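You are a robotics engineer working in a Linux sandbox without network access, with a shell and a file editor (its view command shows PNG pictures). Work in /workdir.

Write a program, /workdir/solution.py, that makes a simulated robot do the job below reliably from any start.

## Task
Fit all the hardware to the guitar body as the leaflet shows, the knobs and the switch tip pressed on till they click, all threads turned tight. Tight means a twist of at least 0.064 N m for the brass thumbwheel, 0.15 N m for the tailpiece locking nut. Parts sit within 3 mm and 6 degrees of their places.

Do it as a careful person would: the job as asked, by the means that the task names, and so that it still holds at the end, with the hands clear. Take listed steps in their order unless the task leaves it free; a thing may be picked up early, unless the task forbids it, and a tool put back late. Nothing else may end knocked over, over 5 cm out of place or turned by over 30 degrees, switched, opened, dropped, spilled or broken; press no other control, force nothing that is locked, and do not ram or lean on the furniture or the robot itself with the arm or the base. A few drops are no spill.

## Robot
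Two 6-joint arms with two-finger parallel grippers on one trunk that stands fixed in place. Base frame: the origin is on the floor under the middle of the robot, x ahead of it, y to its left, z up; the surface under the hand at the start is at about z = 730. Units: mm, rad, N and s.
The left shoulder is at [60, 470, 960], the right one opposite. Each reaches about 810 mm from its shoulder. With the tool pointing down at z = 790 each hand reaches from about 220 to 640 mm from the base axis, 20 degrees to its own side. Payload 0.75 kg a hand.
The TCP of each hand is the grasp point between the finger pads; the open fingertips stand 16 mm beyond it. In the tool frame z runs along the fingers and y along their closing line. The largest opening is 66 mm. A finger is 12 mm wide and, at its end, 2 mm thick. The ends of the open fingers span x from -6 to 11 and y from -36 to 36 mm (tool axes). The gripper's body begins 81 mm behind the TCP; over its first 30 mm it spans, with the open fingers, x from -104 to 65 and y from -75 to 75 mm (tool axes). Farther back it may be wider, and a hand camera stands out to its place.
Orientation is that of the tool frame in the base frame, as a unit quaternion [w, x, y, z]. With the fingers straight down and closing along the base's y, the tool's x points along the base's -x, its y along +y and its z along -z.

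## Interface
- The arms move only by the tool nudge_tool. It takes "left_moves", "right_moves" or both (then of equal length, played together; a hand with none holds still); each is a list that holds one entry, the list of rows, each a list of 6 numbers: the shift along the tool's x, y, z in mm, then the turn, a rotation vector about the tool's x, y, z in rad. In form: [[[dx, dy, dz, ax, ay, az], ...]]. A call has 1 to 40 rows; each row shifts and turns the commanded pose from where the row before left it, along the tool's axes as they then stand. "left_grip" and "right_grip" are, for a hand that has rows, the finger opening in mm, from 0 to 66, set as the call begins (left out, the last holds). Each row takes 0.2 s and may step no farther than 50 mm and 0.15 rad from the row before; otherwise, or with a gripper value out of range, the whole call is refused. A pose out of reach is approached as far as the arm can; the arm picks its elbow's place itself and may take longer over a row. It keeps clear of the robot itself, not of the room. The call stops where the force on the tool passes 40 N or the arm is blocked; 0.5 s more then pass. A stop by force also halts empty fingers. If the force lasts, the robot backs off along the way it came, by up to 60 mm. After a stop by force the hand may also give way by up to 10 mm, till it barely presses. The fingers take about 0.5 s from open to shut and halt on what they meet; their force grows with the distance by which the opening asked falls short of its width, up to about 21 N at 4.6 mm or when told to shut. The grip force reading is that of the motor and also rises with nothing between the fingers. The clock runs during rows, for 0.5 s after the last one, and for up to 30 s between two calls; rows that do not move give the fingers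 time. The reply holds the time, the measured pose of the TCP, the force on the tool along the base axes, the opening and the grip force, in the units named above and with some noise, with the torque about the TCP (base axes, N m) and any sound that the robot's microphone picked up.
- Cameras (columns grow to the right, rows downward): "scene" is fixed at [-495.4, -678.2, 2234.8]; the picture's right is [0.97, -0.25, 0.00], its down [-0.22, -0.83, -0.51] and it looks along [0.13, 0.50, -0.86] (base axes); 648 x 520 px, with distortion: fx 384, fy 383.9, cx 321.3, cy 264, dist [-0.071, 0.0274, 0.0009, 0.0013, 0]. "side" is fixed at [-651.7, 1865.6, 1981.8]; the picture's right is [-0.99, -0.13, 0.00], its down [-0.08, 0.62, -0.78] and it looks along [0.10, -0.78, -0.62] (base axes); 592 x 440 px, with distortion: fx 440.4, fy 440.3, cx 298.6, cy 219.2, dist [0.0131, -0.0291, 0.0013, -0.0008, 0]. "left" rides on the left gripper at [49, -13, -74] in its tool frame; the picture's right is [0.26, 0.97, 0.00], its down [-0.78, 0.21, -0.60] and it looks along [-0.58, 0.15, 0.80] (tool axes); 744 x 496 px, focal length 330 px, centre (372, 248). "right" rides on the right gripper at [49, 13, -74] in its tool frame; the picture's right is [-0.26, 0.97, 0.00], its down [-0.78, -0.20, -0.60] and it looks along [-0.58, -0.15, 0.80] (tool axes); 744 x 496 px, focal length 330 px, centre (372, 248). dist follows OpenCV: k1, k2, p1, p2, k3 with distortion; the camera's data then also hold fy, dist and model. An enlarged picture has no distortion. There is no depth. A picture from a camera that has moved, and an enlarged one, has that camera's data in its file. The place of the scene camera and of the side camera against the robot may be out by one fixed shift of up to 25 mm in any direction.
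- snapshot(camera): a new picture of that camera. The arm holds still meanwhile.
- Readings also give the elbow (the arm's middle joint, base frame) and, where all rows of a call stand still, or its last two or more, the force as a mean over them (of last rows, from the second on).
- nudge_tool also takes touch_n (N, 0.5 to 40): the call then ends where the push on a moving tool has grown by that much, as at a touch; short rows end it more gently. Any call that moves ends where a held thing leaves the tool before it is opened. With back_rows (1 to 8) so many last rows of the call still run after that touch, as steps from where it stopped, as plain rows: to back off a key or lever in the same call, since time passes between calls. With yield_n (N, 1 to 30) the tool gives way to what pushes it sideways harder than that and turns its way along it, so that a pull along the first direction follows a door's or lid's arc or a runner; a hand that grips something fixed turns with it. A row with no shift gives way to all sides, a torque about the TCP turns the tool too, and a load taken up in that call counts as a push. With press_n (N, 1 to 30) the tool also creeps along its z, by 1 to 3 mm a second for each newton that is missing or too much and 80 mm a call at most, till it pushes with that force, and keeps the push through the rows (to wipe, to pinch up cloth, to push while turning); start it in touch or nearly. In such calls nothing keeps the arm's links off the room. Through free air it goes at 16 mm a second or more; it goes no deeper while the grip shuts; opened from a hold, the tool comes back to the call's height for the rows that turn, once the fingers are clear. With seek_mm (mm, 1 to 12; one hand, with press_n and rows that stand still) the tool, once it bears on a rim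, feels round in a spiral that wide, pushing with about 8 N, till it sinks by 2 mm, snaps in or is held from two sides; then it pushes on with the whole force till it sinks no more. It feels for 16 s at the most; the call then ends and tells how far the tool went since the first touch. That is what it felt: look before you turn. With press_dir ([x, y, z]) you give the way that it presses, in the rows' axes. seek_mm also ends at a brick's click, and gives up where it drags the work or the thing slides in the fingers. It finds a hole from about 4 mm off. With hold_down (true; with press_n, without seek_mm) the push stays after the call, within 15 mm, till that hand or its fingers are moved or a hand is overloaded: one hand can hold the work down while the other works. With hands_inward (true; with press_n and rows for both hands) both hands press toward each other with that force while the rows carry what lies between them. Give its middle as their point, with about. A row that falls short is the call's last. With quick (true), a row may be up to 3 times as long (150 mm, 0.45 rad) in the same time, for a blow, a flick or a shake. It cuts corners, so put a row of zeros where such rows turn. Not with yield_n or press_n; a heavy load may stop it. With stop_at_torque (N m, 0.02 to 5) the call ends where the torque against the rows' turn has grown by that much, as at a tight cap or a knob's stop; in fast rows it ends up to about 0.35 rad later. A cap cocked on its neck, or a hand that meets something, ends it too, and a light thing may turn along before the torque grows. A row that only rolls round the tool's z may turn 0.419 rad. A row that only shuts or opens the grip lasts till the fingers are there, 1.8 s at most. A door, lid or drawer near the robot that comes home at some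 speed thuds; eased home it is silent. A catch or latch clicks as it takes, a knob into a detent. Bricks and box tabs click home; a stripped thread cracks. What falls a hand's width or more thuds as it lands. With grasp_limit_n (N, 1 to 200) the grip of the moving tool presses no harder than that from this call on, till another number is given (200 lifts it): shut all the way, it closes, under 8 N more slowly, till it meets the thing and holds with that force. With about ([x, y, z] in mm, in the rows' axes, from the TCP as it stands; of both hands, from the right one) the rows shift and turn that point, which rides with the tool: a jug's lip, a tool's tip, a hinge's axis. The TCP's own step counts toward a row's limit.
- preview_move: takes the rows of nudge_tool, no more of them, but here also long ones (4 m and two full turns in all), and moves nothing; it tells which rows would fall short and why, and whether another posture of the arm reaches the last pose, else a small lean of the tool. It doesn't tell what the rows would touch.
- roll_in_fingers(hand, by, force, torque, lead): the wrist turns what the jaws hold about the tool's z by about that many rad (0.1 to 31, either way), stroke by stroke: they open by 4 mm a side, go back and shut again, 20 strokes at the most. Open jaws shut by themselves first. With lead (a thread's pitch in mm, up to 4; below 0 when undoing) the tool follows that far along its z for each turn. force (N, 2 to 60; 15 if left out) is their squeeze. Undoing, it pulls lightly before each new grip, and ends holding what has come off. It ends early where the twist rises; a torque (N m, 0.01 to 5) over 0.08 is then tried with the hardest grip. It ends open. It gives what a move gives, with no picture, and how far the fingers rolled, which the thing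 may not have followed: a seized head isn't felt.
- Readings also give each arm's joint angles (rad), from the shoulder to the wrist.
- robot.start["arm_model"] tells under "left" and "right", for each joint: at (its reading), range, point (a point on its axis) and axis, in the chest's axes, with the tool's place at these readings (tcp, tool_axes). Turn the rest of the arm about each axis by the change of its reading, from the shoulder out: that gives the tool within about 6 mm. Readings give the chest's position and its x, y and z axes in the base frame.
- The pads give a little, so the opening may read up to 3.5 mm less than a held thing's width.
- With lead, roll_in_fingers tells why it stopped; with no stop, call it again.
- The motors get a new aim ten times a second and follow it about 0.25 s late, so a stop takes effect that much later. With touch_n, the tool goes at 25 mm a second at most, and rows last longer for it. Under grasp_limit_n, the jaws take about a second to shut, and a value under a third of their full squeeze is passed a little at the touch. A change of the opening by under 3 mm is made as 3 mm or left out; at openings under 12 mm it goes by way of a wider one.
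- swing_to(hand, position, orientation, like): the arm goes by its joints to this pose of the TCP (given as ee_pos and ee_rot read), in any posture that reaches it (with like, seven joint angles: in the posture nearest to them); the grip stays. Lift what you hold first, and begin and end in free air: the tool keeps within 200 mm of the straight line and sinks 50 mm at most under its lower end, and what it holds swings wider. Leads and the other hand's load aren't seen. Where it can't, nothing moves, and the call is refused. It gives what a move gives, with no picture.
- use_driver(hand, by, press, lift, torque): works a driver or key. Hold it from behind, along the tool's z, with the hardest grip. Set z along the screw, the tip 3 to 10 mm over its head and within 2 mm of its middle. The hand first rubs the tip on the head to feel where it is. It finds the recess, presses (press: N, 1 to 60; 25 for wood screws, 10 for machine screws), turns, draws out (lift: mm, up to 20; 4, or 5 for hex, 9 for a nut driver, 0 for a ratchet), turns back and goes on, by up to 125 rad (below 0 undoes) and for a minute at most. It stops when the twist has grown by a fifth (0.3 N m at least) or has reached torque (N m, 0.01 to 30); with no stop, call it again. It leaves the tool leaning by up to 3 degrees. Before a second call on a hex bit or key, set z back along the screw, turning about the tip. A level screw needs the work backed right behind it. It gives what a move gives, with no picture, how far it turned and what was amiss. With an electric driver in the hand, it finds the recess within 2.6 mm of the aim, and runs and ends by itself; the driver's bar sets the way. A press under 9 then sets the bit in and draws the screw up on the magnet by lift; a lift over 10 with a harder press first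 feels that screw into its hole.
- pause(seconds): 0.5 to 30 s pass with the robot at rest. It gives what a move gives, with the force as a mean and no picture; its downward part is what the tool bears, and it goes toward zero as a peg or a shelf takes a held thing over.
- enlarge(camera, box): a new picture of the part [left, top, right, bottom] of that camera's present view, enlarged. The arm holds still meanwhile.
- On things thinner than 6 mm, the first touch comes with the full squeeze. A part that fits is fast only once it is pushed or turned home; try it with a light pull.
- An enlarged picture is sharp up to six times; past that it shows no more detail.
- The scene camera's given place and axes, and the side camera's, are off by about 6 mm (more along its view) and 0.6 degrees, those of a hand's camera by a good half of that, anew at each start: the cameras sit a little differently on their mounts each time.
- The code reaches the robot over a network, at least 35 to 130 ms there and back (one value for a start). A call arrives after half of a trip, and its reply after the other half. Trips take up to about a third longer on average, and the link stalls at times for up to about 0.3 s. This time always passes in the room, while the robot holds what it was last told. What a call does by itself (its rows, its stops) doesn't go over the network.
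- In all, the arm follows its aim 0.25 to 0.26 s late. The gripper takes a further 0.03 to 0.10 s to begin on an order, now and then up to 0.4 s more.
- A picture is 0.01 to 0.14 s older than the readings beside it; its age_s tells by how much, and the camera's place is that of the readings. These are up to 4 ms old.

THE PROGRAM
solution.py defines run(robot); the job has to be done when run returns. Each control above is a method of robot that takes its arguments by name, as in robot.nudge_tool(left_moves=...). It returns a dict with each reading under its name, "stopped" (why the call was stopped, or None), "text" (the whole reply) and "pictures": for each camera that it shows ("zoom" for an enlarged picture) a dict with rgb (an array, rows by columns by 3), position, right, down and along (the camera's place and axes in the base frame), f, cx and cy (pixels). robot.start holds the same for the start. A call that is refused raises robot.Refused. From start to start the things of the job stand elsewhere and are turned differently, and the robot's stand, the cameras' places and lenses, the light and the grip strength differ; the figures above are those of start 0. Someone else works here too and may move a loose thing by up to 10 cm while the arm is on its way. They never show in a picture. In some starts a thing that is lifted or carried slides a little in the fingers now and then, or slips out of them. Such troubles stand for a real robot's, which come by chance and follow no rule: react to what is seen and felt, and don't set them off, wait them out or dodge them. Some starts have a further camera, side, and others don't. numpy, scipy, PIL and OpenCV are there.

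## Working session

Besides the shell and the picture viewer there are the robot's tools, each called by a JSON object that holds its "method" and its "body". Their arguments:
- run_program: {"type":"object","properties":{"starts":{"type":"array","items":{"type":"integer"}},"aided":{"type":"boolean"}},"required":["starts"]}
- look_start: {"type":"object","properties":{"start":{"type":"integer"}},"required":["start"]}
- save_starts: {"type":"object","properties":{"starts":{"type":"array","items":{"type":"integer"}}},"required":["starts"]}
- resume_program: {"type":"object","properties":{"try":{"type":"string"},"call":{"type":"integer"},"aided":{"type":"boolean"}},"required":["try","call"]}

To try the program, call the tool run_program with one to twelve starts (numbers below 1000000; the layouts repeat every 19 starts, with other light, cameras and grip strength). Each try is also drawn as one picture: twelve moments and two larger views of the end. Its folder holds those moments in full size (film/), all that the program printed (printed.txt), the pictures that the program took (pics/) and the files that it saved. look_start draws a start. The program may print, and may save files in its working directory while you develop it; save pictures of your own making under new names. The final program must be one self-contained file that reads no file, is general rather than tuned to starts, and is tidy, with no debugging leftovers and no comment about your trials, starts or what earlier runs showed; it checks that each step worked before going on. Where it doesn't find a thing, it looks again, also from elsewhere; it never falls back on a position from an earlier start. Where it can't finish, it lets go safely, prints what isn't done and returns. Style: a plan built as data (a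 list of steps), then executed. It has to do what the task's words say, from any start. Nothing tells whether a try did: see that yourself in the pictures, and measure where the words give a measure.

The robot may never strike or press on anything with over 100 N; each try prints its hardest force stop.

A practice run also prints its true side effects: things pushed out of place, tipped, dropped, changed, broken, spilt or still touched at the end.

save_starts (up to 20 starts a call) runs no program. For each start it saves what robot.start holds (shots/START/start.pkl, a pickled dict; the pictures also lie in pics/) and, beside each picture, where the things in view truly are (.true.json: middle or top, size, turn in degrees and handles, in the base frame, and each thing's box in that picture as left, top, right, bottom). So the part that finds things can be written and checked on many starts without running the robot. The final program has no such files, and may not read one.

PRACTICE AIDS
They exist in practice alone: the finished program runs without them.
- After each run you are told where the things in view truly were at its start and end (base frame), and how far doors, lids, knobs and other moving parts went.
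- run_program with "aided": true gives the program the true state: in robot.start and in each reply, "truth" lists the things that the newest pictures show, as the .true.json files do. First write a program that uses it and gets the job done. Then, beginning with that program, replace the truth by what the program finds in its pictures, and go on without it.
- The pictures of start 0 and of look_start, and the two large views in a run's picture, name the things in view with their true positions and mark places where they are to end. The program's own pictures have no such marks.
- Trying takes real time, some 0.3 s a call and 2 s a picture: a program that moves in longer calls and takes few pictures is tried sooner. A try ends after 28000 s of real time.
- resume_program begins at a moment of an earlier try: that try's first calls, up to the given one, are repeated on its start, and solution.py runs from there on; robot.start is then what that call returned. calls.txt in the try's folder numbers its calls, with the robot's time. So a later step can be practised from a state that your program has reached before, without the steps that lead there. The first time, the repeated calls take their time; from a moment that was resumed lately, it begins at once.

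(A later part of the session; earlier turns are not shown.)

```bash
cd /workdir; cat src/a_geometry.py src/d_arm.py
```

```text
from collections import Counter
from contextlib import suppress
from dataclasses import dataclass
from itertools import product

import cv2
import numpy as np
from scipy.interpolate import CubicSpline
from scipy.spatial.transform import Rotation


class Trouble(Exception):
    """A step didn't work out."""


# ----------------------------------------------------------------------------
# Geometry. A pose is a 4 x 4 matrix; lengths are in mm, angles in rad.
# ----------------------------------------------------------------------------
EX, EY, EZ = np.eye(3)
DEG = np.pi / 180


def unit(v):
    v = np.asarray(v, float)
    return v / np.maximum(np.linalg.norm(v, axis=-1, keepdims=True), 1e-12)


def norm(v):
    return float(np.linalg.norm(v))


def cross(a, b):
    a, b = np.asarray(a), np.asarray(b)
    return np.stack([a[..., 1] * b[..., 2] - a[..., 2] * b[..., 1],
                     a[..., 2] * b[..., 0] - a[..., 0] * b[..., 2],
                     a[..., 0] * b[..., 1] - a[..., 1] * b[..., 0]], axis=-1)


def rot(vector):
    return cv2.Rodrigues(np.array(vector, float))[0]


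def rotvec(R):
    skew = 0.5 * np.array([R[2, 1] - R[1, 2], R[0, 2] - R[2, 0], R[1, 0] - R[0, 1]])
    sine, cosine = norm(skew), 0.5 * (np.trace(R) - 1)
    if cosine < -0.9:
        return Rotation.from_matrix(R).as_rotvec()
    return skew * (np.arctan2(sine, cosine) / sine if sine > 1e-9 else 1.0)


def pose(p=(0, 0, 0), R=None):
    T = np.eye(4)
    T[:3, 3] = p
    if R is not None:
        T[:3, :3] = R
    return T


def inverse(T):
    return pose(-T[:3, :3].T @ T[:3, 3], T[:3, :3].T)


def apply(T, points):
    return np.asarray(points, float) @ T[:3, :3].T + T[:3, 3]


def shifted(T, by):
    return pose(T[:3, 3] + by, T[:3, :3])


def turned(T, vector, about):
    R = rot(vector)
    return pose(about + R @ (T[:3, 3] - about), R @ T[:3, :3])


def gap(A, B):
    """The shift and the turn that lead from pose A to pose B."""
    return np.r_[B[:3, 3] - A[:3, 3], rotvec(B[:3, :3] @ A[:3, :3].T)]


def blend(A, B, share):
    step = gap(A, B) * share
    return pose(A[:3, 3] + step[:3], rot(step[3:]) @ A[:3, :3])


def turn_onto(a, b):
    """The least turn that lays direction a onto direction b."""
    axis = cross(a, b)
    if norm(axis) < 1e-9 and a @ b < 0:
        return np.pi * unit(cross(a, EX if abs(a[0]) < 0.9 else EY))
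    return unit(axis) * np.arctan2(norm(axis), a @ b)


def angle(a, b):
    return float(np.arccos(np.clip(unit(a) @ unit(b), -1, 1)))


def wrap(a, period=2 * np.pi):
    return (a + period / 2) % period - period / 2


def heading(a):
    return np.stack([np.cos(a), np.sin(a), np.zeros_like(a)], axis=-1)


# ----------------------------------------------------------------------------
# One arm: its kinematics, what its readings are off by, and how its soft joints are led.
# ----------------------------------------------------------------------------
JOINTS = [0, 1, 3, 4, 5, 6]
DOWN = np.diag([-1.0, 1.0, -1.0])
LEAST_BEND = 0.36                                           # of the elbow; straighter is out of reach
FRICTION = np.array([5.3, 5, 5, 1.5, 1.2, 4.3]) * 1e-3      # how far an aim must lead an unloaded joint
LEAST_STEP = np.array([1.5, 1.5, 1.5, 0, 0, 1.5]) * 1e-3
DROOP = np.array([0, 40, 29, 150, 45, 0]) * 1e-6            # for each mm of the hand's lever
STIFFNESS = np.array([43, 265, 227, 10.4, 37, 10.4]) * 1e3  # N mm / rad
LOCAL_ERROR = np.array([0.9, 0.9, 0.7, 0.004, 0.004, 0.004])


def about_axis(k, a):
    """Rotation matrices about the k-th axis."""
    a = np.asarray(a, float)
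    R = np.zeros(a.shape + (3, 3))
    i, j = (k + 1) % 3, (k + 2) % 3
    R[..., k, k] = 1
    R[..., i, i] = R[..., j, j] = np.cos(a)
    R[..., j, i] = np.sin(a)
    R[..., i, j] = -np.sin(a)
    return R


def pointing(azimuth, tilt):
    """Tool axes for fingers that lean from straight down toward an azimuth, closing level."""
    return about_axis(2, azimuth) @ about_axis(1, -np.asarray(tilt, float)) @ DOWN


def frame_of(picture):
    axes = np.array([picture["right"], picture["down"], picture["along"]]).T
    return pose(picture["position"], Rotation.from_matrix(axes).as_matrix())


class Chain:
    """Waist, shoulder, elbow and a ball wrist, with all angles counted right-handed."""

    def __init__(self, model, chest):
        point = np.array(model["point"])[JOINTS] + chest
        mirror = np.sign(model["axis"][0][2])
        self.sign = np.array([mirror, 1, 1, mirror, 1, mirror])
        self.start = np.array(model["at"])[JOINTS] * self.sign
        self.limits = np.sort(np.array(model["range"])[JOINTS] * self.sign[:, None], axis=1)
        self.shoulder = point[1]
        upper = (point[2] - point[1]) @ about_axis(2, self.start[0])
        self.upper, self.crook = norm(upper), np.arctan2(upper[0], upper[2]) - self.start[1]
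        self.fore, self.hand = norm(point[4] - point[2]), norm(np.array(model["tcp"]) + chest - point[4])

    def links(self, q):
        """The tool's pose, and each joint's axis and a point on it."""
        waist = about_axis(2, q[0])
        fore = waist @ about_axis(1, q[1] + q[2])
        rolled = fore @ about_axis(2, q[3])
        R = rolled @ about_axis(1, q[4]) @ about_axis(2, q[5])
        elbow = self.shoulder + self.upper * (waist @ about_axis(1, q[1] + self.crook))[:, 2]
        wrist = elbow + self.fore * fore[:, 2]
        axes = np.array([EZ, waist[:, 1], waist[:, 1], fore[:, 2], rolled[:, 1], R[:, 2]])
        points = np.array([self.shoulder, self.shoulder, elbow, wrist, wrist, wrist])
        return pose(wrist + self.hand * R[:, 2], R), axes, points

    def forward(self, q):
        return self.links(q)[0]

    def jacobian(self, q, point=(0, 0, 0)):
        """How a point, given in the tool's frame, shifts and turns with each joint."""
        T, axes, points = self.links(q)
        return np.hstack([cross(axes, apply(T, point) - points), axes]).T

    def inverse(self, T):
        """Joint angles for one pose or many; the elbow is straight where they are too far."""
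        R = T[..., :3, :3]
        wrist = T[..., :3, 3] - self.hand * R[..., 2] - self.shoulder
        a, b = self.upper, self.fore
        bend = np.arccos(np.clip(((wrist ** 2).sum(-1) - a * a - b * b) / (2 * a * b), -1, 1))
        waist = np.arctan2(wrist[..., 1], wrist[..., 0])
        lean = (np.arctan2(np.hypot(wrist[..., 0], wrist[..., 1]), wrist[..., 2])
                - np.arctan2(b * np.sin(bend), a + b * np.cos(bend)))
        M = np.swapaxes(about_axis(2, waist) @ about_axis(1, lean + bend), -1, -2) @ R
        return np.stack([waist, lean - self.crook, bend + self.crook, np.arctan2(M[..., 1, 2], M[..., 0, 2]),
                         np.arccos(np.clip(M[..., 2, 2], -1, 1)), np.arctan2(M[..., 2, 1], -M[..., 2, 0])], -1)

    def room(self, q):
        """How far, in rad, joint angles are from the nearest limit or stretched posture."""
        inside = np.minimum(q - self.limits[:, 0], self.limits[:, 1] - q).min(-1) - 0.05
        return np.minimum.reduce([inside, q[..., 2] - self.crook - LEAST_BEND, q[..., 4] - 0.3,
                                  1.5 - abs(q[..., 3])])


class Arm:
    def __init__(self, robot, side):
        self.robot, self.side = robot, side
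        self.chain = Chain(robot.start["arm_model"][side], np.array(robot.start["chest position"]).round(-1))
        self.q = self.chain.start.copy()                # as read
        self.aim = self.q.copy()                        # as commanded
        self.slack = np.zeros((2, 6))                   # learnt: more lead, going back and forth
        self.opening = robot.start[side + "_gripper_width"]
        self.force, self.torque, self.heard = np.zeros(3), np.zeros(3), ""
        self.held, self.awake, self.clicks = None, False, 0
        self.mount = inverse(self.chain.forward(self.q)) @ frame_of(robot.start["pictures"][side])
        self.given_mount = self.mount
        # The error of the readings: joint offsets, the base's place in the work frame, an
        # offset of the tool, and a remainder that holds only near where it was seen.
        self.error = np.zeros(21)
        self.error[6:9] = -450, 0, -739
        self.cov = np.diag(np.r_[0.06, 0.015, 0.015, [0.05] * 3, 100, 100, 12,
                                 [0.8] * 3, [0.004] * 3, LOCAL_ERROR] ** 2)
        self.seen_at = self.q

    # -- Where the tool truly is

    def tool_at(self, q, error=None):
        e = self.error if error is None else error
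        T = self.chain.forward(q + e[:6]) @ pose(e[9:12], rot(e[12:15]))
        return pose(T[:3, 3] + e[6:9] + e[15:18], rot(e[18:]) @ T[:3, :3])

    @property
    def tool(self):
        return self.tool_at(self.q)

    def joints_for(self, T):
        e, T = self.error, np.array(T)
        T[..., :3, 3] -= e[6:9] + e[15:18]
        T[..., :3, :3] = rot(-e[18:]) @ T[..., :3, :3]
        return self.chain.inverse(T @ inverse(pose(e[9:12], rot(e[12:15])))) - e[:6]

    def room(self, T):
        return self.chain.room(self.joints_for(T))

    def doubt(self):
        """Ages the remainder. Gives how the tool's pose hangs on the error, and its covariance."""
        keep = np.r_[np.ones(15), np.full(6, 0.97 * np.exp(-norm(self.q - self.seen_at) / 0.8))]
        self.error, self.seen_at = self.error * keep, self.q
        self.cov = self.cov * np.outer(keep, keep) + np.diag((1 - keep ** 2) * np.r_[np.zeros(15), LOCAL_ERROR ** 2])
        T = self.tool
        H = np.array([gap(T, self.tool_at(self.q, self.error + 1e-5 * e)) for e in np.eye(21)]).T / 1e-5
        return H, H @ self.cov @ H.T

    def correct(self, H, prior, T, posterior):
        """Takes in that the tool was seen at pose T."""
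        gain = self.cov @ H.T @ np.linalg.inv(prior)
        for _ in range(3):
            self.error = self.error + gain @ gap(self.tool, T)
        self.cov = self.cov - gain @ (prior - posterior) @ gain.T

    # -- Calls to the robot

    def read(self, reply):
        """Takes a reply's readings. Joints, elbow and tool together give finer angles than each."""
        value = {k[len(self.side) + 1:]: np.array(v) for k, v in reply.items() if k.startswith(self.side + "_")}
        q = value["joint angles"][JOINTS] * self.chain.sign
        T, axes, points = self.chain.links(q)
        measured = pose(value["ee_pos"], Rotation.from_quat(np.roll(value["ee_rot"], -1)).as_matrix())
        elbow = cross(axes, points[2] - points).T * (np.arange(6) < 2)
        noise = np.r_[[4e-4] * 6, [0.08] * 3, [8e-4] * 3, [0.08] * 3]
        A = np.vstack([np.eye(6), self.chain.jacobian(q), elbow]) / noise[:, None]
        b = np.r_[np.zeros(6), gap(T, measured), value["elbow"] - points[2]] / noise
        self.q = q + np.linalg.lstsq(A, b, rcond=None)[0]
        self.opening = float(value["gripper_width"])
        self.force = value.get("mean force", value["contact_force"])
        self.torque = value["wrist_torque"]
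        self.heard = reply["text"]
        self.clicks += any(sound in reply["text"].partition("heard")[2] for sound in ("snap", "click"))
        return reply

    def rows_for(self, aims):
        rows, T = [], self.chain.forward(self.aim)
        for aim in aims:
            goal = self.chain.forward(aim)
            step = gap(T, goal)
            rolls = norm(step[:3]) < 1e-6 and norm(cross(step[3:], T[:3, 2])) < 1e-6
            count = int(max(norm(step[:3]) / 49, norm(step[3:]) / (0.41 if rolls else 0.148))) + 1
            for left in range(count, 0, -1):
                after = blend(T, goal, 1 / left)
                local = inverse(T) @ after
                rows.append(np.r_[local[:3, 3], rotvec(local[:3, :3])].tolist())
                T = after
        return rows

    def send(self, aims, grip=None, **options):
        """Plays these aims as rows. Tells whether the call ended at the torque asked for."""
        rows = self.rows_for(aims)
        if grip is not None:
            options[self.side + "_grip"] = float(np.clip(grip, 0, 66))
        for first in range(0, len(rows), 40):
            reply = self.read(self.robot.nudge_tool(**{self.side + "_moves": [rows[first:first + 40]]}, **options))
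            if reply["stopped"]:
                self.stand()
                if "stop_at_torque" in options and "torque" in reply["stopped"]:
                    return True
                raise Trouble(f"the {self.side} arm was stopped: {reply['stopped']}")
        self.aim = np.array(aims[-1])
        return False

    def swing(self, q):
        """Goes to these joint angles by an absolute command, so that the aim is known."""
        T = self.chain.forward(q)
        like = np.insert(q * self.chain.sign, 2, 0.0)
        self.read(self.robot.swing_to(hand=self.side, position=T[:3, 3].tolist(), like=like.tolist(),
                                      orientation=np.roll(Rotation.from_matrix(T[:3, :3]).as_quat(), 1).tolist()))
        self.aim = np.array(q)

    def holding(self, q, way=0):
        """The aim that brings joints to these angles the given way, or holds them there at ease."""
        droop = DROOP * self.chain.jacobian(q, (0, 0, -130))[2]
        lead = FRICTION + 0.38 * abs(droop) + np.diff(self.slack, axis=0)[0] / 2
        return q + droop + self.slack.mean(0) + way * lead

    def stand(self):
        """Takes up again after a stop, which leaves the aim unknown."""
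        self.aim = self.holding(self.q)
        with suppress(self.robot.Refused):
            self.swing(self.aim)

    def ease(self, grip=None):
        """Stops pushing."""
        self.send([self.holding(self.q)], grip)

    def grip(self, opening, force=200):
        self.send([self.aim], grip=opening, grasp_limit_n=force)

    # -- Moves

    def follow(self, path, grip=None, learn=0.2, **options):
        """Leads the joints through these angles, each by what its friction takes."""
        aims, last, way = [], self.q, np.zeros(6)
        for q in path:
            moves = abs(q - last) > np.where(np.sign(q - last) == way, 0, LEAST_STEP)
            way, last = np.where(moves, np.sign(q - last), way), np.where(moves, q, last)
            aims.append(self.holding(last, way))
        if self.send(aims + aims[-1:], grip, **options):
            return True
        lesson = learn * np.clip(last - self.q, -0.01, 0.01) * np.array([way < 0, way > 0])
        self.slack = np.clip(self.slack + lesson, -0.007, 0.007)

    def line(self, T, step=12.0, about=(0, 0, 0)):
        """Joint angles along a straight way from here to pose T, easing out at its end."""
        pivot = pose(about)
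        start, goal = self.tool @ pivot, T @ pivot
        way = gap(start, goal)
        count = int(np.ceil(1.5 * max(norm(way[:3]) / step, norm(way[3:]) / 0.13, 0.1)))
        shares = np.arange(1, count + 1) / count
        shares = 1.5 * shares - 0.5 * shares ** 3
        path = self.joints_for([blend(start, goal, s) @ inverse(pivot) for s in shares])
        if self.chain.room(path).min() < -0.2 or abs(np.diff(np.vstack([self.q, path]), axis=0)).max() > 1.0:
            raise Trouble(f"the {self.side} arm can't reach there")
        # The wrist makes up for waist and elbow moves that are too small to be made well.
        idle = (abs(path - self.q).max(0) < 0.004) & np.array([1, 0, 1, 0, 0, 0], bool)
        J = self.chain.jacobian(self.q, about)[[0, 1, 2, 5]]
        path[:, ~idle] += (path - self.q)[:, idle] @ (np.linalg.pinv(J[:, ~idle]) @ J[:, idle]).T
        path[:, idle] = self.q[idle]
        return path

    def move(self, T, step=12.0, about=(0, 0, 0), **how):
        self.follow(self.line(T, step, about), **how)

    def roll(self, by, step=0.4, **options):
        """Turns the last joint alone."""
        count = int(abs(by) / step) + 1
        return self.send([self.aim + np.eye(6)[5] * by * k / count for k in range(1, count + 1)], **options)

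    def press(self, force, about, steps=3):
        """Pushes down through a point of the tool with about this force."""
        bend = -force * self.chain.jacobian(self.q + self.error[:6], about)[2] / STIFFNESS
        aim = self.holding(self.q, np.tanh(bend / 0.002)) + bend
        self.send([self.aim + (aim - self.aim) * k / steps for k in range(1, steps + 1)] + [aim])

    # -- Pictures

    def view(self, box=None, f=None):
        """A picture of the hand's camera, posed in the work frame, with the fingers masked."""
        if box is None:
            picture = self.robot.snapshot(camera=self.side)["pictures"][self.side]
        else:
            picture = self.robot.enlarge(camera=self.side, box=box)["pictures"]["zoom"]
        view = View(picture, self.mount, min(f / picture["f"], 1.0) if f else 1.0)
        view.hidden = view.mask(finger_solids(self.opening), view.f / 130)
        view.T = self.tool @ self.mount
        return view

    def calibrate_mount(self, picture):
        """Finds how the camera sits on the hand from where it sees the open fingers. Tells how well it fits."""
        view, E, fits = View(picture, self.given_mount), finger_edges(self.opening), []
        for nearer in (0, -4, 4, -8, 8, -12, 12):
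            guess = pose(view.T[:3, 2] * nearer)
            shift, _ = best_shift(view, moved(E, guess), 36)
            guess = shifted(guess, view.T[:3, :3] @ np.r_[shift, 0] * 100 / view.f)
            fits.append(fit_edges([view], E, guess, [5] * 3 + [0.004] * 3, (10, 5, 3, 2, 2), mean=np.eye(4), noise=0.5))
        fit = max(fits, key=lambda f: f.support)
        self.mount = view.T = inverse(fit.T) @ self.given_mount
        view.hidden = view.mask(finger_solids(66), 18)
        self.open_view = view
        return fit.support
```

```bash
cd /workdir; cat src/b_edges.py src/c_shapes.py
```

```text
# ----------------------------------------------------------------------------
# Pictures, and fitting the edges of a known shape to them.
# ----------------------------------------------------------------------------
ANY = np.zeros(3)
LIGHT = np.array([0.58, 0.58, 0.58])
BLUE = np.array([-0.45, -0.25, 0.95])
TEAL = np.array([-1.0, 0.3, 0.5])
WOOD = np.array([0.7, 0.6, -0.4])


class View:
    """One picture, with the pose T of its camera and a mask of what is hidden."""

    def __init__(self, picture, T, scale=1.0):
        self.rgb = cv2.resize(np.ascontiguousarray(picture["rgb"]), None, fx=scale, fy=scale, interpolation=cv2.INTER_AREA)
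        self.image = cv2.GaussianBlur(self.rgb.astype(np.float32), (0, 0), 0.7)
        self.f = picture["f"] * scale
        self.centre = np.array([picture["cx"], picture["cy"]]) * scale - 0.5
        self.T = T
        self.hidden = np.zeros(self.rgb.shape[:2], np.uint8)

    def project(self, points):
        c = (np.asarray(points, float) - self.T[:3, 3]) @ self.T[:3, :3]
        return self.f * c[..., :2] / np.maximum(c[..., 2:], 1.0) + self.centre

    def depth(self, points):
        return (np.asarray(points, float) - self.T[:3, 3]) @ self.T[:3, 2]

    def ray(self, uv):
        d = (np.asarray(uv, float) - self.centre) / self.f
        return np.concatenate([d, np.ones_like(d[..., :1])], axis=-1) @ self.T[:3, :3].T

    def on_level(self, uv, z):
        ray = self.ray(uv)
        return self.T[:3, 3] + ray * (z - self.T[2, 3]) / np.minimum(ray[..., 2:], -1e-3)

    def sample(self, uv, image=None):
        uv = np.asarray(uv, np.float32)
        return cv2.remap(self.image if image is None else image, uv[..., 0], uv[..., 1],
                         cv2.INTER_LINEAR, borderMode=cv2.BORDER_REPLICATE)

    def sees(self, uv, mask=None, border=3):
        mask = self.hidden if mask is None else mask
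        rows, cols = mask.shape
        u, v = np.round(np.clip(uv, -1e4, 1e4)).astype(int).T
        inside = (u >= border) & (v >= border) & (u < cols - border) & (v < rows - border)
        return inside & (mask[np.clip(v, 0, rows - 1), np.clip(u, 0, cols - 1)] == 0)

    def mask(self, solids, grow=0, base=None):
        """Marks the pixels that convex solids, given by their corners, cover."""
        mask = np.zeros_like(self.hidden) if base is None else base.copy()
        for corners in solids:
            ahead = corners[self.depth(corners) > 5]
            if len(ahead) >= 3:
                hull = cv2.convexHull(np.clip(self.project(ahead), -2e4, 2e4).round().astype(np.int32))
                cv2.fillConvexPoly(mask, hull, 1)
                if grow:
                    cv2.polylines(mask, [hull], True, 1, 2 * int(grow))
        return mask


def edges(points, tangents, sides, colour=ANY, weight=1.0):
    """Edge samples, one a row. `sides` point to where the picture has more of `colour`."""
    points = np.asarray(points, float).reshape(-1, 3)
    columns = [np.broadcast_to(c, points.shape) for c in (points, tangents, sides, colour)]
    return np.hstack(columns + [np.full((len(points), 1), weight)])


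def line(a, b, side, colour=ANY, step=2.0, weight=1.0, count=None):
    a, b = np.array(a, float), np.array(b, float)
    n = count or max(2, int(norm(b - a) / step))
    return edges(a + np.outer((np.arange(n) + 0.5) / n, b - a), unit(b - a), side, colour, weight)


def circle(centre, radius, colour=ANY, count=24, weight=1.0):
    out = heading((np.arange(count) + 0.5) * 2 * np.pi / count)
    return edges(np.array(centre) + radius * out, cross(EZ, out), -out, colour, weight)


def moved(E, T):
    R = T[:3, :3].T
    return np.hstack([E[:, :3] @ R + T[:3, 3], E[:, 3:6] @ R, E[:, 6:9] @ R, E[:, 9:]])


def in_picture(view, E):
    """Where edge samples lie in a view, and their normals there."""
    uv = view.project(E[:, :3])
    along = unit(view.project(E[:, :3] + 0.1 * E[:, 3:6]) - uv)
    normal = np.c_[along[:, 1], -along[:, 0]]
    side = view.project(E[:, :3] + 0.1 * E[:, 6:9]) - uv
    return uv, normal * np.where((side * normal).sum(1) < 0, -1.0, 1.0)[:, None]


def strength(slope, colour):
    """How much a change of colour looks like the expected edge."""
    size = np.linalg.norm(slope, axis=-1)
    signed = (slope * colour).sum(-1)
    return np.where(colour.any(-1), np.clip(1.5 * signed, 0, size), size)


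def find_edges(view, E, reach, mask=None):
    """Searches across each sample. Gives which were seen, the edges' pixels, normals and contrasts,
    and whether each edge runs the way it should."""
    uv, normal = in_picture(view, E)
    index = np.flatnonzero(view.sees(uv, mask) & (view.depth(E[:, :3]) > 20))
    uv, normal = uv[index], normal[index]
    if not len(index):
        return index, uv, normal, np.zeros(0), np.zeros(0, bool)
    half = int(np.ceil(reach)) + 2
    steps = np.arange(-half, half + 1.0)
    across = uv[:, None] + steps[None, :, None] * normal[:, None]
    along = np.c_[-normal[:, 1], normal[:, 0]][:, None]
    profile = sum(view.sample(across + k * along) for k in (-1.5, 0, 1.5)) / 3
    score = strength(profile[:, 2:] - profile[:, :-2], E[index, None, 9:12])
    peak = (score[:, 1:-1] >= score[:, 2:]) & (score[:, 1:-1] > score[:, :-2])
    clear = view.sees(across[:, 2:-2].reshape(-1, 2), mask).reshape(len(index), -1)
    merit = np.sqrt(score[:, 1:-1]) * peak * clear * np.exp(-0.5 * (steps[2:-2] / reach) ** 2)
    best = merit.argmax(1) + 1
    rows = np.arange(len(index))
    a, b, c = score[rows, best - 1], score[rows, best], score[rows, best + 1]
    offset = steps[best + 1] + np.clip(0.5 * (a - c) / np.minimum(a - 2 * b + c, -1e-6), -0.5, 0.5)
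    at = (uv + offset[:, None] * normal)[:, None]
    askew = np.linalg.norm(view.sample(at + 1.5 * along) - view.sample(at - 1.5 * along), axis=-1)[:, 0] / 1.5
    return index, at[:, 0], normal, b * (merit[rows, best - 1] > 0), askew < 0.42 * b


@dataclass
class Fit:
    T: np.ndarray
    support: float      # share of the samples in view that lie on an edge
    worst: float        # the same for the samples that run in the worst direction
    count: int          # samples that lie on an edge
    seen: float         # share of all samples that are in view
    cov: np.ndarray     # of the shift of `about` and the turn


def fit_edges(views, shape, T, spread, reaches, masks=None, about=None, mean=None, noise=1.2):
    """Moves pose T till a shape's edge samples, fixed or by eye and pixel size, lie on the views' edges.

    `spread` is the prior about pose `mean`: six deviations, or an information matrix.
    `reaches` are the search distances in pixels of the rounds, coarse to fine."""
    masks = masks or [None] * len(views)
    mean = T if mean is None else mean
    local = np.zeros(3) if about is None else apply(inverse(T), about)
    prior = np.diag(np.array(spread, float) ** -2) if np.ndim(spread) == 1 else spread
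    for reach in reaches:
        found, full = [], 1
        for view, mask in zip(views, masks):
            eye = apply(inverse(T), view.T[:3, 3])
            E = shape(eye, norm(eye) / view.f) if callable(shape) else shape
            index, target, normal, contrast, aligned = find_edges(view, moved(E, T), reach, mask)
            trust = E[index, 12] * np.clip((contrast - 3) / 12, 0, 1)
            found.append((view, E[index, :3], target, normal, trust, aligned))
            full += len(E)
        for cutoff in (1.6 * reach, reach, max(0.7 * reach, 1.5)):
            centre = apply(T, local)
            information, hits = prior.copy(), []
            pull = prior @ np.r_[apply(mean, local) - centre, rotvec(mean[:3, :3] @ T[:3, :3].T)]
            for view, points, target, normal, trust, aligned in found:
                P = apply(T, points)
                uv = view.project(P)
                error = ((target - uv) * normal).sum(1)
                in_camera = np.c_[normal * view.f, -((uv - view.centre) * normal).sum(1)]
                push = in_camera @ view.T[:3, :3].T / np.maximum(view.depth(P), 1)[:, None]
                J = np.c_[push, cross(P - centre, push)]
                w = trust * np.clip(1 - (error / cutoff) ** 2, 0, 1) ** 2 / max(noise, 0.6 * reach) ** 2
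                information += J.T @ (J * w[:, None])
                pull += J.T @ (w * error)
                hits.append(np.c_[unit(push[:, :2]), np.clip(2 - abs(error) / 0.9, 0, 1) * (trust > 0.2) * aligned])
            step = np.linalg.solve(information, pull)
            T = shifted(turned(T, step[3:], centre), step[:3])
    hits = np.vstack(hits)
    facing = (hits[:, :2] @ heading(np.arange(12) * np.pi / 12)[:, :2].T) ** 4
    return Fit(T, hits[:, 2].sum() / max(len(hits), 1), (hits[:, 2] @ facing / (facing.sum(0) + 0.1)).min(),
               int(hits[:, 2].sum()), len(hits) / full, np.linalg.inv(information))


def best_shift(view, E, reach, mask=None):
    """The shift in pixels that lays the samples best on edges, and how well they lie then."""
    uv, normal = in_picture(view, E)
    keep = view.sees(uv, mask)
    if keep.sum() < 6:
        return np.zeros(2), 0.0
    thin = max(1, int(keep.sum()) // 120)
    uv, normal, E = uv[keep][::thin], normal[keep][::thin], E[keep][::thin]
    stride = max(1.0, reach / 12)
    ticks = np.arange(-reach, reach + 0.1, stride)
    shifts = np.array(list(product(ticks, ticks)))
    at = uv[None] + shifts[:, None]
    slope = view.sample(at + stride * normal) - view.sample(at - stride * normal)
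    score = np.minimum(strength(slope, E[None, :, 9:12]), 30) @ E[:, 12] / (30 * E[:, 12].sum())
    best = int((score * (1 - 0.15 * (shifts ** 2).sum(1) / reach ** 2)).argmax())
    return shifts[best], float(score[best])


# ----------------------------------------------------------------------------
# What the things look like. The work frame has its origin on the job board under the
# guitar's middle, y from the neck to the tail and z up. A part's frame has its origin in
# the middle of its underside and x along its length.
# ----------------------------------------------------------------------------
TABLE, TOP, FLOOR = -9.0, 42.0, 26.0    # heights: bench, guitar top, cavity floor
BOARD = (-170, 160, -370, 370)
CAVITIES = [(0, 0), (0, -90)]
POSTS = [(-37, 48), (37, 48)]
STUDS = [(-41, 102), (41, 102)]
VOLUME_POTS = [(-92, 32), (-126, 72)]
TONE_POTS = [(-88, 96), (-108, 142)]
SWITCH = (88, -134)
PEGS = [(33, 236), (33, 288), (33, 340)]
BARS = [(104, 265, 68, 8), (104, 315, 68, 8)] + [(101 + x, y, 8, 46) for x in (-40, 40) for y in (-258, -334)]
BINDING = np.array([
    (-29.0, -185.9), (-33.1, -177.7), (-33.5, -167.0), (-34.2, -154.9), (-36.9, -144.9),
    (-41.9, -137.5), (-49.7, -134.4), (-57.7, -135.7), (-65.1, -140.0), (-71.2, -147.6),
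    (-75.9, -156.4), (-81.0, -163.0), (-88.8, -165.5), (-96.9, -164.1), (-104.7, -159.8),
    (-111.2, -151.9), (-115.3, -140.6), (-117.4, -126.9), (-117.5, -110.5), (-114.7, -92.4),
    (-109.1, -74.5), (-104.1, -58.9), (-102.0, -45.6), (-103.2, -32.5), (-107.3, -19.1),
    (-115.4, -3.1), (-129.4, 18.2), (-139.7, 35.5), (-146.4, 52.6), (-150.1, 70.1),
    (-151.4, 87.1), (-150.6, 104.4), (-147.3, 122.0), (-142.0, 137.7), (-134.5, 151.5),
    (-124.6, 163.3), (-112.3, 173.2), (-98.2, 181.1), (-83.4, 187.0), (-66.0, 191.9),
    (-41.4, 196.1), (-16.3, 197.8), (12.4, 197.8), (37.6, 196.0), (62.6, 191.5), (80.4, 186.1),
    (94.8, 180.0), (108.5, 172.2), (120.7, 162.7), (130.8, 151.8), (138.9, 139.0), (145.0, 124.1),
    (149.0, 107.0), (150.8, 89.7), (150.7, 72.8), (148.5, 55.0), (143.5, 37.0), (135.0, 18.9),
    (121.0, -2.3), (111.2, -18.2), (105.9, -30.9), (103.2, -43.7), (102.8, -60.2), (109.2, -84.8),
    (119.9, -110.0), (124.9, -131.6), (124.6, -150.0), (121.6, -165.3), (116.8, -178.7),
    (110.5, -189.2), (102.8, -195.8), (93.6, -198.6), (84.4, -197.6), (77.2, -193.6),
    (72.7, -186.6), (69.8, -177.6), (66.3, -168.4), (59.9, -161.9), (52.4, -160.2),
    (44.6, -161.4), (38.8, -166.4), (35.9, -173.4), (33.5, -182.3), (27.9, -189.4)])


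def rounded_box(length, width, corner, step=2.5):
    """Points round a rectangle with rounded corners, in order, and their outward normals."""
    points, normals = [], []
    inner = np.array([length / 2 - corner, width / 2 - corner, 0])
    count = int(np.clip(np.ceil(corner * 2.5 / step), 2, 12))
    for quarter in range(4):
        out = heading((quarter + (np.arange(count) + 0.5) / count) * np.pi / 2)
        side = heading(np.array((quarter + 1) * np.pi / 2)).round()
        start, end = np.sign(out[0]) * inner, np.sign(side + cross(EZ, side)) * inner
        n = int(norm(end - start) / step)
        points += [start + corner * out, start + corner * side + np.outer((np.arange(n) + 0.5) / max(n, 1), end - start)]
        normals += [out, np.tile(side, (n, 1))]
    return np.vstack(points), np.vstack(normals)


def rim(length, width, corner, at, colour=ANY, step=2.5):
    points, normals = rounded_box(length, width, corner, step)
    return edges(points + at, cross(EZ, normals), -normals, colour)


def spot(radius, at, colour=-LIGHT, count=12):
    return circle(at, radius, colour, count)


class Kind:
    """A kind of part: a prism with rounded corners, and the marks on its two faces."""

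    def __init__(self, name, size, corner=None, chamfer=0.0, crown=0.0, marks=(), bore=0.0, low=0.0):
        self.name = name
        self.length, self.width, self.height = size
        self.round = corner is None
        self.chamfer, self.crown, self.bore = chamfer, crown, bore
        self.low = low      # how far up its side the fingers end
        corner = self.width / 2 if self.round else corner
        step = min(2.5, self.width / 12)
        self.points, self.normals = rounded_box(self.length, self.width, corner, step)
        self.ring = rim(self.length, self.width, corner, (0, 0, 0), step=step)
        self.marks = np.vstack([np.zeros((0, 13)), *marks])
        self.middle = EZ * self.height / 2
        self.corners = np.vstack([self.points, self.points + EZ * (self.height + crown)])
        self.skin = np.vstack([self.corners, self.points * 0.4, self.points + self.middle])

    def edges(self, eye, pixel):
        """The edges that are seen from a point given in the part's frame, with pixels of this size."""
        sight = unit(eye - self.middle - self.points)
        facing = (sight * self.normals).sum(1)
        above, below = eye[2] > self.height + 3, eye[2] < -3
        foot, shoulder, top = self.ring.copy(), self.ring.copy(), self.ring.copy()
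        shoulder[:, 2] = self.height - 1.2 * self.chamfer
        top[:, :3] += self.height * EZ - self.chamfer * self.normals
        slope_seen, wall_seen = facing + 0.85 * sight[:, 2] > 0.15, facing * self.height > 2 * pixel
        found = [foot[wall_seen | below]]
        if self.chamfer > 2.5 * pixel:
            found += [top[slope_seen | above], shoulder[wall_seen | slope_seen]]
        else:
            inward = np.where(slope_seen, 0.5 * wall_seen, 1.0)[:, None]
            found.append((shoulder + inward * (top - shoulder))[wall_seen | slope_seen | above])
        for k in np.flatnonzero((facing > 0) != np.roll(facing > 0, 1)):
            k = k if abs(facing[k]) < abs(facing[k - 1]) else k - 1
            if abs(sight[k, 2]) < 0.95:
                found.append(line(foot[k, :3], shoulder[k, :3], -self.normals[k], step=1.2))
        return np.vstack(found + [self.marks] * int(above))


PAIR = (-1, 1)
SIX = np.arange(6) - 2.5
WHEEL = Kind("thumbwheel", (19.8, 19.8, 6), chamfer=0.9, bore=2.7, low=0.5, marks=[spot(2.7, (0, 0, 6), count=16)])
NUT = Kind("locking nut", (17.9, 17.9, 12), chamfer=0.9, bore=3.2)
KNOB = Kind("knob", (24.1, 24.1, 14), chamfer=1.0, bore=3.2)
TIP = Kind("switch tip", (11, 11, 15), chamfer=1.0, bore=2.0)
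BRIDGE = Kind("bridge", (88.1, 14.15, 9), 7, crown=4, low=1.5,
              marks=[spot(2.8, (37 * s, 0, 9), count=16) for s in PAIR]
              + [rim(7.7, 8.2, 1, (10.25 * k, 0, 12.1), -BLUE, 3.0) for k in SIX])
TAILPIECE = Kind("tailpiece", (101.1, 19.2, 12), 9.55, crown=4, low=3,
                 marks=[spot(3.3, (41 * s, 0, 12), count=20) for s in PAIR])
SHIM = Kind("shim", (68.5, 36.5, 7.5), 0.3, low=3.8)
PICKUP = Kind("pickup", (70.1, 38.1, 19.5), 3.2, crown=0.7, low=10.5,
              marks=[spot(2.27, (10 * k, 9 * s, 20.4), count=8) for k in SIX for s in PAIR])
SURROUND = Kind("surround", (90.1, 46.1, 8), 3.2, low=1.5,
                marks=[rim(71, 39, 2.2, (0, 0, 8), -LIGHT)]
                + [spot(1.45, (40.5 * s, 18 * t, 8), count=6) for s in PAIR for t in PAIR])
KINDS = [WHEEL, NUT, KNOB, TIP, BRIDGE, TAILPIECE, SHIM, PICKUP, SURROUND]
CAPS = [NUT, KNOB, TIP]     # these have their hole in one end only


def binding(count):
    """Points along the middle of the guitar's white edge, and their outward normals."""
    run = np.r_[0, np.cumsum(np.linalg.norm(np.diff(BINDING, axis=0), axis=1))]
    curve, at = CubicSpline(run, BINDING), np.linspace(2, run[-1] - 2, count)
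    return np.c_[curve(at), np.full(count, TOP)], cross(EZ, np.c_[unit(curve(at, 1)), np.zeros(count)])


def guitar_edges():
    points, out = binding(330)
    x0, x1, y0, y1 = BOARD
    found = [edges(points + s * 1.08 * out, cross(out, EZ), -s * out, LIGHT) for s in PAIR]
    found.append(rim(x1 - x0, y1 - y0, 8, ((x0 + x1) / 2, (y0 + y1) / 2, 0), TEAL, 5.0))
    found += [rim(71.85, 39.85, 2, (*xy, TOP), -WOOD) for xy in CAVITIES]
    found += [circle((*xy, TOP + 1.6), 6.1, BLUE) for xy in POSTS]
    found += [circle((*xy, TOP + 3.1), 7.1, BLUE) for xy in STUDS]
    found.append(circle((*SWITCH, TOP + 1), 16.05, LIGHT, 40))
    for xy, out in product(VOLUME_POTS + TONE_POTS, heading(np.arange(6) * np.pi / 3 + np.pi / 2)):
        middle, along = np.r_[xy, TOP + 2.65] + 5.8 * out, 2.5 * cross(EZ, out)
        found.append(line(middle - along, middle + along, -out, BLUE, count=3))
    return np.vstack(found)


GUITAR_EDGES = guitar_edges()

# The fingers, in the tool's frame.
PAD_X, FINGER_END = 3.5, 16.0


def finger_edges(opening):
    found = []
    for s in PAIR:
        near = np.array([PAD_X + 4.88, s * (opening / 2 + 1.8), FINGER_END])
        far = np.array([PAD_X - 4.88, s * (opening / 2 - 0.1), FINGER_END])
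        up_near, up_far = np.array([0.196, s * 0.443, -1]), np.array([-0.366, s * 0.101, -1])
        found += [line(far + EX, far + 8.8 * EX, (0, -s, 0.3), LIGHT, count=12),
                  line(far + 2 * up_far, far + 50 * up_far, (0, -s, 0), LIGHT, count=30),
                  line(near + 3 * up_near, near + 30 * up_near, (1, 0, 0.3), LIGHT, count=20)]
    return np.vstack(found)


def finger_solids(opening):
    blade = [(-4.9, 0, 16), (4.9, 0, 16), (-4.9, 1.9, 16), (4.9, 1.9, 16), (15, 5, -35), (15, 24.6, -35),
             (-23.5, 5, -35), (-23.5, 24, -35), (-33.5, 7.5, -62), (17.5, 7.5, -62)]
    root = [(x, y, z) for x, z in ((-32, -62), (-2, -35), (18, -35), (23, -40), (25, -48), (25, -66))
            for y in (4, 28)]
    return [(np.array(solid) + (PAD_X, opening / 2, 0)) * (1, s, 1) for solid in (blade, root) for s in PAIR]


def finger_points(opening):
    """Points on the fingers' skin, for keeping them off things."""
    return np.array([(PAD_X + x, s * (opening / 2 + y), FINGER_END - up)
                     for up in (0, 3, 7, 12, 19, 28, 40, 55) for s in PAIR
                     for x in (-5 - 0.37 * up, 0, 5 + 0.2 * up) for y in (0.1 * up, 2 + 0.44 * up)])


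BODY_POINTS = np.array(list(product(np.linspace(-104, 65, 9), np.linspace(-75, 75, 7), (-81.0,)))
                       + list(product((-104, 65), np.linspace(-75, 75, 7), (-111.0,)))
                       + list(product((60,), (-25, 0, 25), (-70.0,))) + list(product((-70, 70), (-60, 0, 60), (-160.0, -220.0))))
```

```bash
cd /workdir; cat src/e_bench.py src/f_sight.py src/g_travel.py
```

```text
# ----------------------------------------------------------------------------
# What is known of the bench: the parts' poses, and a height map of everything on it.
# ----------------------------------------------------------------------------
MAP_CORNER, MAP_SIZE = np.array([-340, -660]), (760, 1320)
LEAFLET_X = 222


@dataclass(eq=False)
class Part:
    kind: Kind
    T: np.ndarray               # in the work frame; in the tool's frame while it is held
    colour: str = ""
    fitted: bool = False
    oriented: bool = False      # whether it is known which end has the hole
    merit: float = 0.0          # how well it was recognised

    @property
    def middle(self):
        return apply(self.T, self.kind.middle)


def carried(poses, points):
    """Points, given in a frame, for many poses of that frame."""
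    return points @ np.swapaxes(poses[..., :3, :3], -1, -2) + poses[..., None, :3, 3]


def poses_of(positions, axes):
    shape = np.broadcast_shapes(np.shape(positions)[:-1], axes.shape[:-2])
    T = np.tile(np.eye(4), (*shape, 1, 1))
    T[..., :3, :3], T[..., :3, 3] = axes, positions
    return T


def paint(heights, points, z):
    corners = np.round((np.asarray(points)[:, :2] - MAP_CORNER)[:, ::-1] * 8).astype(np.int32)
    cv2.fillPoly(heights, [corners], float(z), shift=3)


def height_at(heights, points):
    i, j = np.moveaxis(np.round(points[..., :2] - MAP_CORNER).astype(int), -1, 0)
    return heights[np.clip(i, 0, MAP_SIZE[0] - 1), np.clip(j, 0, MAP_SIZE[1] - 1)]


def widened(heights, by):
    return cv2.dilate(heights, cv2.getStructuringElement(cv2.MORPH_ELLIPSE, (2 * by + 1, 2 * by + 1)))


def bare_heights():
    heights = np.full(MAP_SIZE, TABLE, np.float32)
    x0, x1, y0, y1 = BOARD
    paint(heights, rounded_box(x1 - x0, y1 - y0, 8)[0] + ((x0 + x1) / 2, (y0 + y1) / 2, 0), 0)
    paint(heights, binding(200)[0], TOP)
    for xy in CAVITIES:
        paint(heights, rounded_box(71, 39, 2)[0] + (*xy, 0), FLOOR)
    for x, y, length, width in BARS:
        paint(heights, rounded_box(length, width, 0.1)[0] + (x, y, 0), 7)
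    for xy in PEGS:
        paint(heights, circle((*xy, 0), 5), 7)
    pins = [(POSTS, 6, 1.5), (POSTS, 2.5, 20.5), (STUDS, 7, 3), (STUDS, 3, 22),
            (VOLUME_POTS + TONE_POTS, 6, 2.6), (VOLUME_POTS + TONE_POTS, 3, 12),
            ([SWITCH], 16, 1), ([SWITCH], 7, 5), ([SWITCH], 1.8, 17)]
    for places, radius, height in pins:
        for xy in places:
            paint(heights, circle((*xy, 0), radius), TOP + height)
    heights[LEAFLET_X - MAP_CORNER[0]:] = 300
    return heights


BARE = bare_heights()


class Bench:
    def __init__(self):
        self.parts = []

    def heights(self, without=None, loose=True):
        heights = BARE.copy()
        for part in self.parts:
            if part is not without and (loose or part.fitted):
                own = np.full(MAP_SIZE, TABLE, np.float32)
                corners = apply(part.T, part.kind.corners)
                paint(own, cv2.convexHull(corners[:, :2].astype(np.float32))[:, 0], corners[:, 2].max())
                heights = np.maximum(heights, own)
        return heights

    def in_sight(self, points, eye, without=None):
        """Which points nothing on the bench hides from the eye."""
        rises = np.array([1.5, 3, 4.5, 6, 8, 10, 12.5, 15, 18, 21, 25, 30, 36, 43, 50])
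        way = eye - points
        on_way = points[:, None] + way[:, None] * rises[:, None] / np.maximum(way[:, None, 2:], 1)
        return (height_at(self.heights(without), on_way) < on_way[..., 2]).all(1)


# ----------------------------------------------------------------------------
# Seeing: where a hand is against the guitar, and where a part is.
# ----------------------------------------------------------------------------
def find_guitar(view):
    """Searches a picture from high up for the guitar on its board; gives its pose as seen."""
    least = view.image.min(2)
    red, green, blue = np.moveaxis(view.image / (view.image.mean(2, keepdims=True) + 20), 2, 0)
    cues = np.clip(np.dstack([(least - cv2.morphologyEx(least, cv2.MORPH_OPEN, np.ones((9, 9)))) / 60,
                              ((green + blue) / 2 - red) / 0.2 * (green > 0.8 * blue),
                              (red - blue) / 0.4 - 1]), 0, 1).astype(np.float32)
    cell, half, span, eye = 4.0, np.array([300, 450]), 200, view.T[:3, 3]
    x, y = np.meshgrid(*[np.arange(-h - span, h + span, cell / 2) for h in half], indexing="ij")
    grid = np.dstack([x, y, np.full_like(x, TOP)])
    uv = view.project(grid)
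    seen = view.sees(uv.reshape(-1, 2)).reshape(x.shape) & (view.depth(grid) > 20)
    above = cv2.resize(view.sample(uv, cues) * seen[..., None], None, fx=0.5, fy=0.5, interpolation=cv2.INTER_AREA)
    x0, x1, y0, y1 = BOARD
    body = binding(200)[0][:, :2]
    board = eye[:2] + (np.array([(x0, y0), (x1, y0), (x1, y1), (x0, y1)]) - eye[:2]) * (eye[2] - TOP) / eye[2]
    best = -np.inf, None
    for yaw, scale in product(np.arange(-16, 17, 4) * DEG, (0.9, 0.95, 1.0, 1.05, 1.1)):
        R = about_axis(2, yaw)
        outline, slab = [((p @ R[:2, :2].T * scale + half) / cell)[:, ::-1].round().astype(np.int32)
                         for p in (body, board)]
        white, teal, warm = np.zeros((3, *(2 * half / cell).astype(int)), np.float32)
        cv2.polylines(white, [outline], False, 8)
        cv2.fillPoly(teal, [slab], 0.08)
        cv2.fillPoly(teal, [outline], -0.04)
        cv2.fillPoly(warm, [outline], 0.05)
        ridge = cv2.GaussianBlur(white, (0, 0), 1.8) - cv2.GaussianBlur(white, (0, 0), 5)
        pattern = np.dstack([ridge, teal - 0.04, warm - 0.02])
        _, score, _, (j, i) = cv2.minMaxLoc(cv2.matchTemplate(above, pattern, cv2.TM_CCORR))
        if score > best[0]:
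            middle = np.array([i * cell - span, j * cell - span, TOP])
            best = score, pose(eye + (middle - eye) / scale - TOP * EZ, R)
    return best[1]


def look(arm, bench, search=False):
    """Takes a picture and corrects from the guitar's edges in it where the hand is thought to be."""
    H, prior = arm.doubt()
    view, tool = arm.view(), arm.tool
    mask = view.mask([apply(tool @ arm.held.T, arm.held.kind.corners)], 6, view.hidden) if arm.held else view.hidden
    guess = find_guitar(view) if search else np.eye(4)
    eye = apply(inverse(guess), view.T[:3, 3])
    sight = eye - GUITAR_EDGES[:, :3]
    resolved = (sight[:, 2] > (sight ** 2).sum(1) / 900) | (GUITAR_EDGES[:, 2] < FLOOR) | search
    E = GUITAR_EDGES[resolved & bench.in_sight(GUITAR_EDGES[:, :3], eye)]
    spread = np.sqrt(np.diag(prior))
    reach = 3 * view.f * (spread[:3].max() / max(view.T[2, 3] - TOP, 60) + spread[3:].max())
    fits = []
    for widen in (1, 2.5):
        rounds = [r for r in (25, 25, 16, 10, 6, 4) if r <= max(reach * widen, 6)] + [3, 2]
        fits.append(fit_edges([view], E, guess, np.linalg.inv(prior * widen ** 2), rounds, [mask],
                              tool[:3, 3], np.eye(4)))
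        if fits[-1].support > 0.8:
            break
    fit = max(fits, key=lambda f: f.support)
    view.located = fit.support > 0.6 and fit.count >= 25
    if view.located:
        arm.correct(H, prior, inverse(fit.T) @ tool, fit.cov)
        view.T = arm.tool @ arm.mount
    view.fit, view.E, view.used = fit, E, mask
    return view


def close_up(arm, points):
    """An enlarged picture of the region of these points, given in the tool's frame; 4 pixels to a mm."""
    camera = (points - arm.mount[:3, 3]) @ arm.mount[:3, :3]
    uv = 330 * camera[:, :2] / np.maximum(camera[:, 2:], 10) + (372, 248)
    whole = np.array([744, 496])
    size = whole * np.clip(((np.ptp(uv, axis=0) + 30) / whole).max(), 0.28, 0.9)
    corner = np.clip((uv.min(0) + uv.max(0) - size) / 2, 0, whole - size)
    return arm.view([int(v) for v in np.r_[corner, corner + size]], 4.0 * camera[:, 2].mean())


# ----------------------------------------------------------------------------
# Getting about, and looking round.
# ----------------------------------------------------------------------------
CRUISE = 88.0       # a hand on its way keeps all of itself and its load above this


def hand_points(arm):
    points = [finger_points(66), finger_points(0), BODY_POINTS]
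    return np.vstack(points + ([apply(arm.held.T, arm.held.kind.corners)] if arm.held else []))


def raised(arm, T):
    """Pose T, lifted to cruising height and drawn in if that takes it out of reach."""
    T = shifted(T, max(CRUISE - apply(T, hand_points(arm))[:, 2].min(), 0) * EZ)
    out = apply(T, -arm.chain.hand * EZ) - arm.chain.shoulder - arm.error[6:9]
    return shifted(T, -max(norm(out) - 0.987 * (arm.chain.upper + arm.chain.fore), 0) * unit(out * (1, 1, 0)))


def rise(arm):
    T = raised(arm, arm.tool)
    if T[2, 3] > arm.tool[2, 3] + 8:
        arm.move(T, 20, learn=0.1)


def travel(arm, T, grip=None):
    """Rises, goes across by the joints, and ends at or above pose T."""
    rise(arm)
    T = raised(arm, T)
    turn = arm.joints_for(T) - arm.q
    count = int(1.5 * max(abs(turn).max() / 0.14, norm(gap(arm.tool, T)[:3]) / 45)) + 1
    shares = np.arange(1, count + 1) / count
    path = [arm.q + turn * s * s * (3 - 2 * s) for s in shares]
    lifted = arm.joints_for([raised(arm, arm.tool_at(q)) for q in path])
    arm.follow([high if abs(high - q).max() < 0.6 else q for q, high in zip(path, lifted)], grip, learn=0.1)


def effort(arm, q):
    return abs(q - arm.q) @ np.array([1, 1, 1, 0.5, 0.5, 0.3])


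def viewpoints(arm, targets, distance):
    """Poses within reach from which the camera sees a target clear of the fingers, and their cost."""
    ray = arm.mount[:3, :3] @ unit([0, -50, 330])
    azimuth, lean = np.meshgrid(np.arange(16) * np.pi / 8, [-0.25, 0, 0.25, 0.5, 0.7])
    axes = pointing(azimuth.ravel(), lean.ravel()) @ rot(turn_onto(ray, EZ))
    poses = poses_of(np.reshape(targets, (-1, 1, 3)) - axes @ (distance * ray + arm.mount[:3, 3]), axes).reshape(-1, 4, 4)
    points, sight = carried(poses, hand_points(arm)[::3]), poses[:, :3, :3] @ ray
    poses[:, :3, 3] += sight * (np.maximum(CRUISE - points[..., 2].min(1), 0) / sight[:, 2])[:, None]
    q = arm.joints_for(poses)
    fine = (arm.chain.room(q) > 0.1) & (points[..., 0].max(1) < LEAFLET_X - 30)
    return poses[fine], sight[fine], 0.15 * effort(arm, q[fine])


def unhidden(places, eyes):
    """Whether the guitar leaves the way from places to eyes free."""
    rays = eyes - places
    return height_at(BARE, places + rays * np.maximum(TOP - 1 - places[..., 2:], 0) / rays[..., 2:]) < np.maximum(
        TOP - 1, places[..., 2] + 1)


def covered(arm, poses, places):
    """For each pose of the tool, which places its camera would see well, with the fingers open."""
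    eyes = (poses @ arm.mount)[:, None, :3, 3]
    uv = arm.open_view.project((places - eyes) @ poses[:, :3, :3] + arm.mount[:3, 3])
    free = arm.open_view.sees(uv.reshape(-1, 2), border=25).reshape(uv.shape[:2])
    return free & (unit(eyes - places)[..., 2] > 0.75) & unhidden(places, eyes)


def tour(arm, bench, places, distance=230):
    """Looks at these places from above, and gives the pictures."""
    places, views = np.c_[places, height_at(BARE, places)], []
    while len(places):
        poses, sight, cost = viewpoints(arm, places[::len(places) // 25 + 1], distance)
        seen = covered(arm, poses, places)
        if not seen.any():
            break
        best = int((seen.mean(1) * (1.2 - cost.clip(0, 1) * 0.4 - (1 + sight[:, 2]))).argmax())
        travel(arm, poses[best], grip=66)
        views.append(look(arm, bench))
        places = places[~seen[best]]
    return views


def peer(arm, bench, middle, radius, way):
    """An enlarged picture of a place, looking as nearly as can be in the given direction."""
    poses, sight, cost = viewpoints(arm, middle, 170)
    if not len(poses):
        raise Trouble(f"the {arm.side} hand can't look at {middle.round()}")
    hidden = ~unhidden(middle - 4 * EZ, (poses @ arm.mount)[:, :3, 3])
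    travel(arm, poses[(cost - 6 * sight @ unit(way) + 3 * hidden).argmin()], grip=66)
    look(arm, bench)
    return close_up(arm, apply(inverse(arm.tool), middle + radius * np.vstack([np.eye(3), -np.eye(3)])))


def grid(x0, x1, y0, y1, step):
    return np.array(list(product(np.arange(x0, x1 + 0.1, step), np.arange(y0, y1 + 0.1, step))))


def parked(arm):
    return arm.chain.inverse(pose((300, 400 * np.sign(arm.chain.shoulder[1]), 1000), pointing(0, 0)))


def park(arm):
    travel(arm, arm.tool_at(parked(arm)))


def wake(arm, bench):
    """Finds the guitar with this hand's camera, and learns from it what the readings are off by."""
    side = np.sign(arm.chain.shoulder[1])
    for x, y, lean in ((350, 110, 0.05), (400, 60, 0.35), (420, 220, 0.1), (300, 20, 0.3)):
        arm.swing(arm.chain.inverse(pose((x, side * y, 1070), pointing(-0.3 * side, lean))))
        if look(arm, bench, search=True).located:
            break
    else:
        raise Trouble(f"the {arm.side} hand's camera doesn't find the guitar")
    for distance, roll, pitch in ((300, 0.7, 1.2), (250, -0.6, 1.5), (200, 0.3, 0.8), (200, 1.6, 1.2)):
        poses, _, cost = viewpoints(arm, (-30, 50 * side, TOP), distance)
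        q = arm.joints_for(poses)
        travel(arm, poses[(abs(q[:, 5] - side * roll) + abs(q[:, 4] - pitch) + cost).argmin()])
        look(arm, bench)
    arm.awake = True
```

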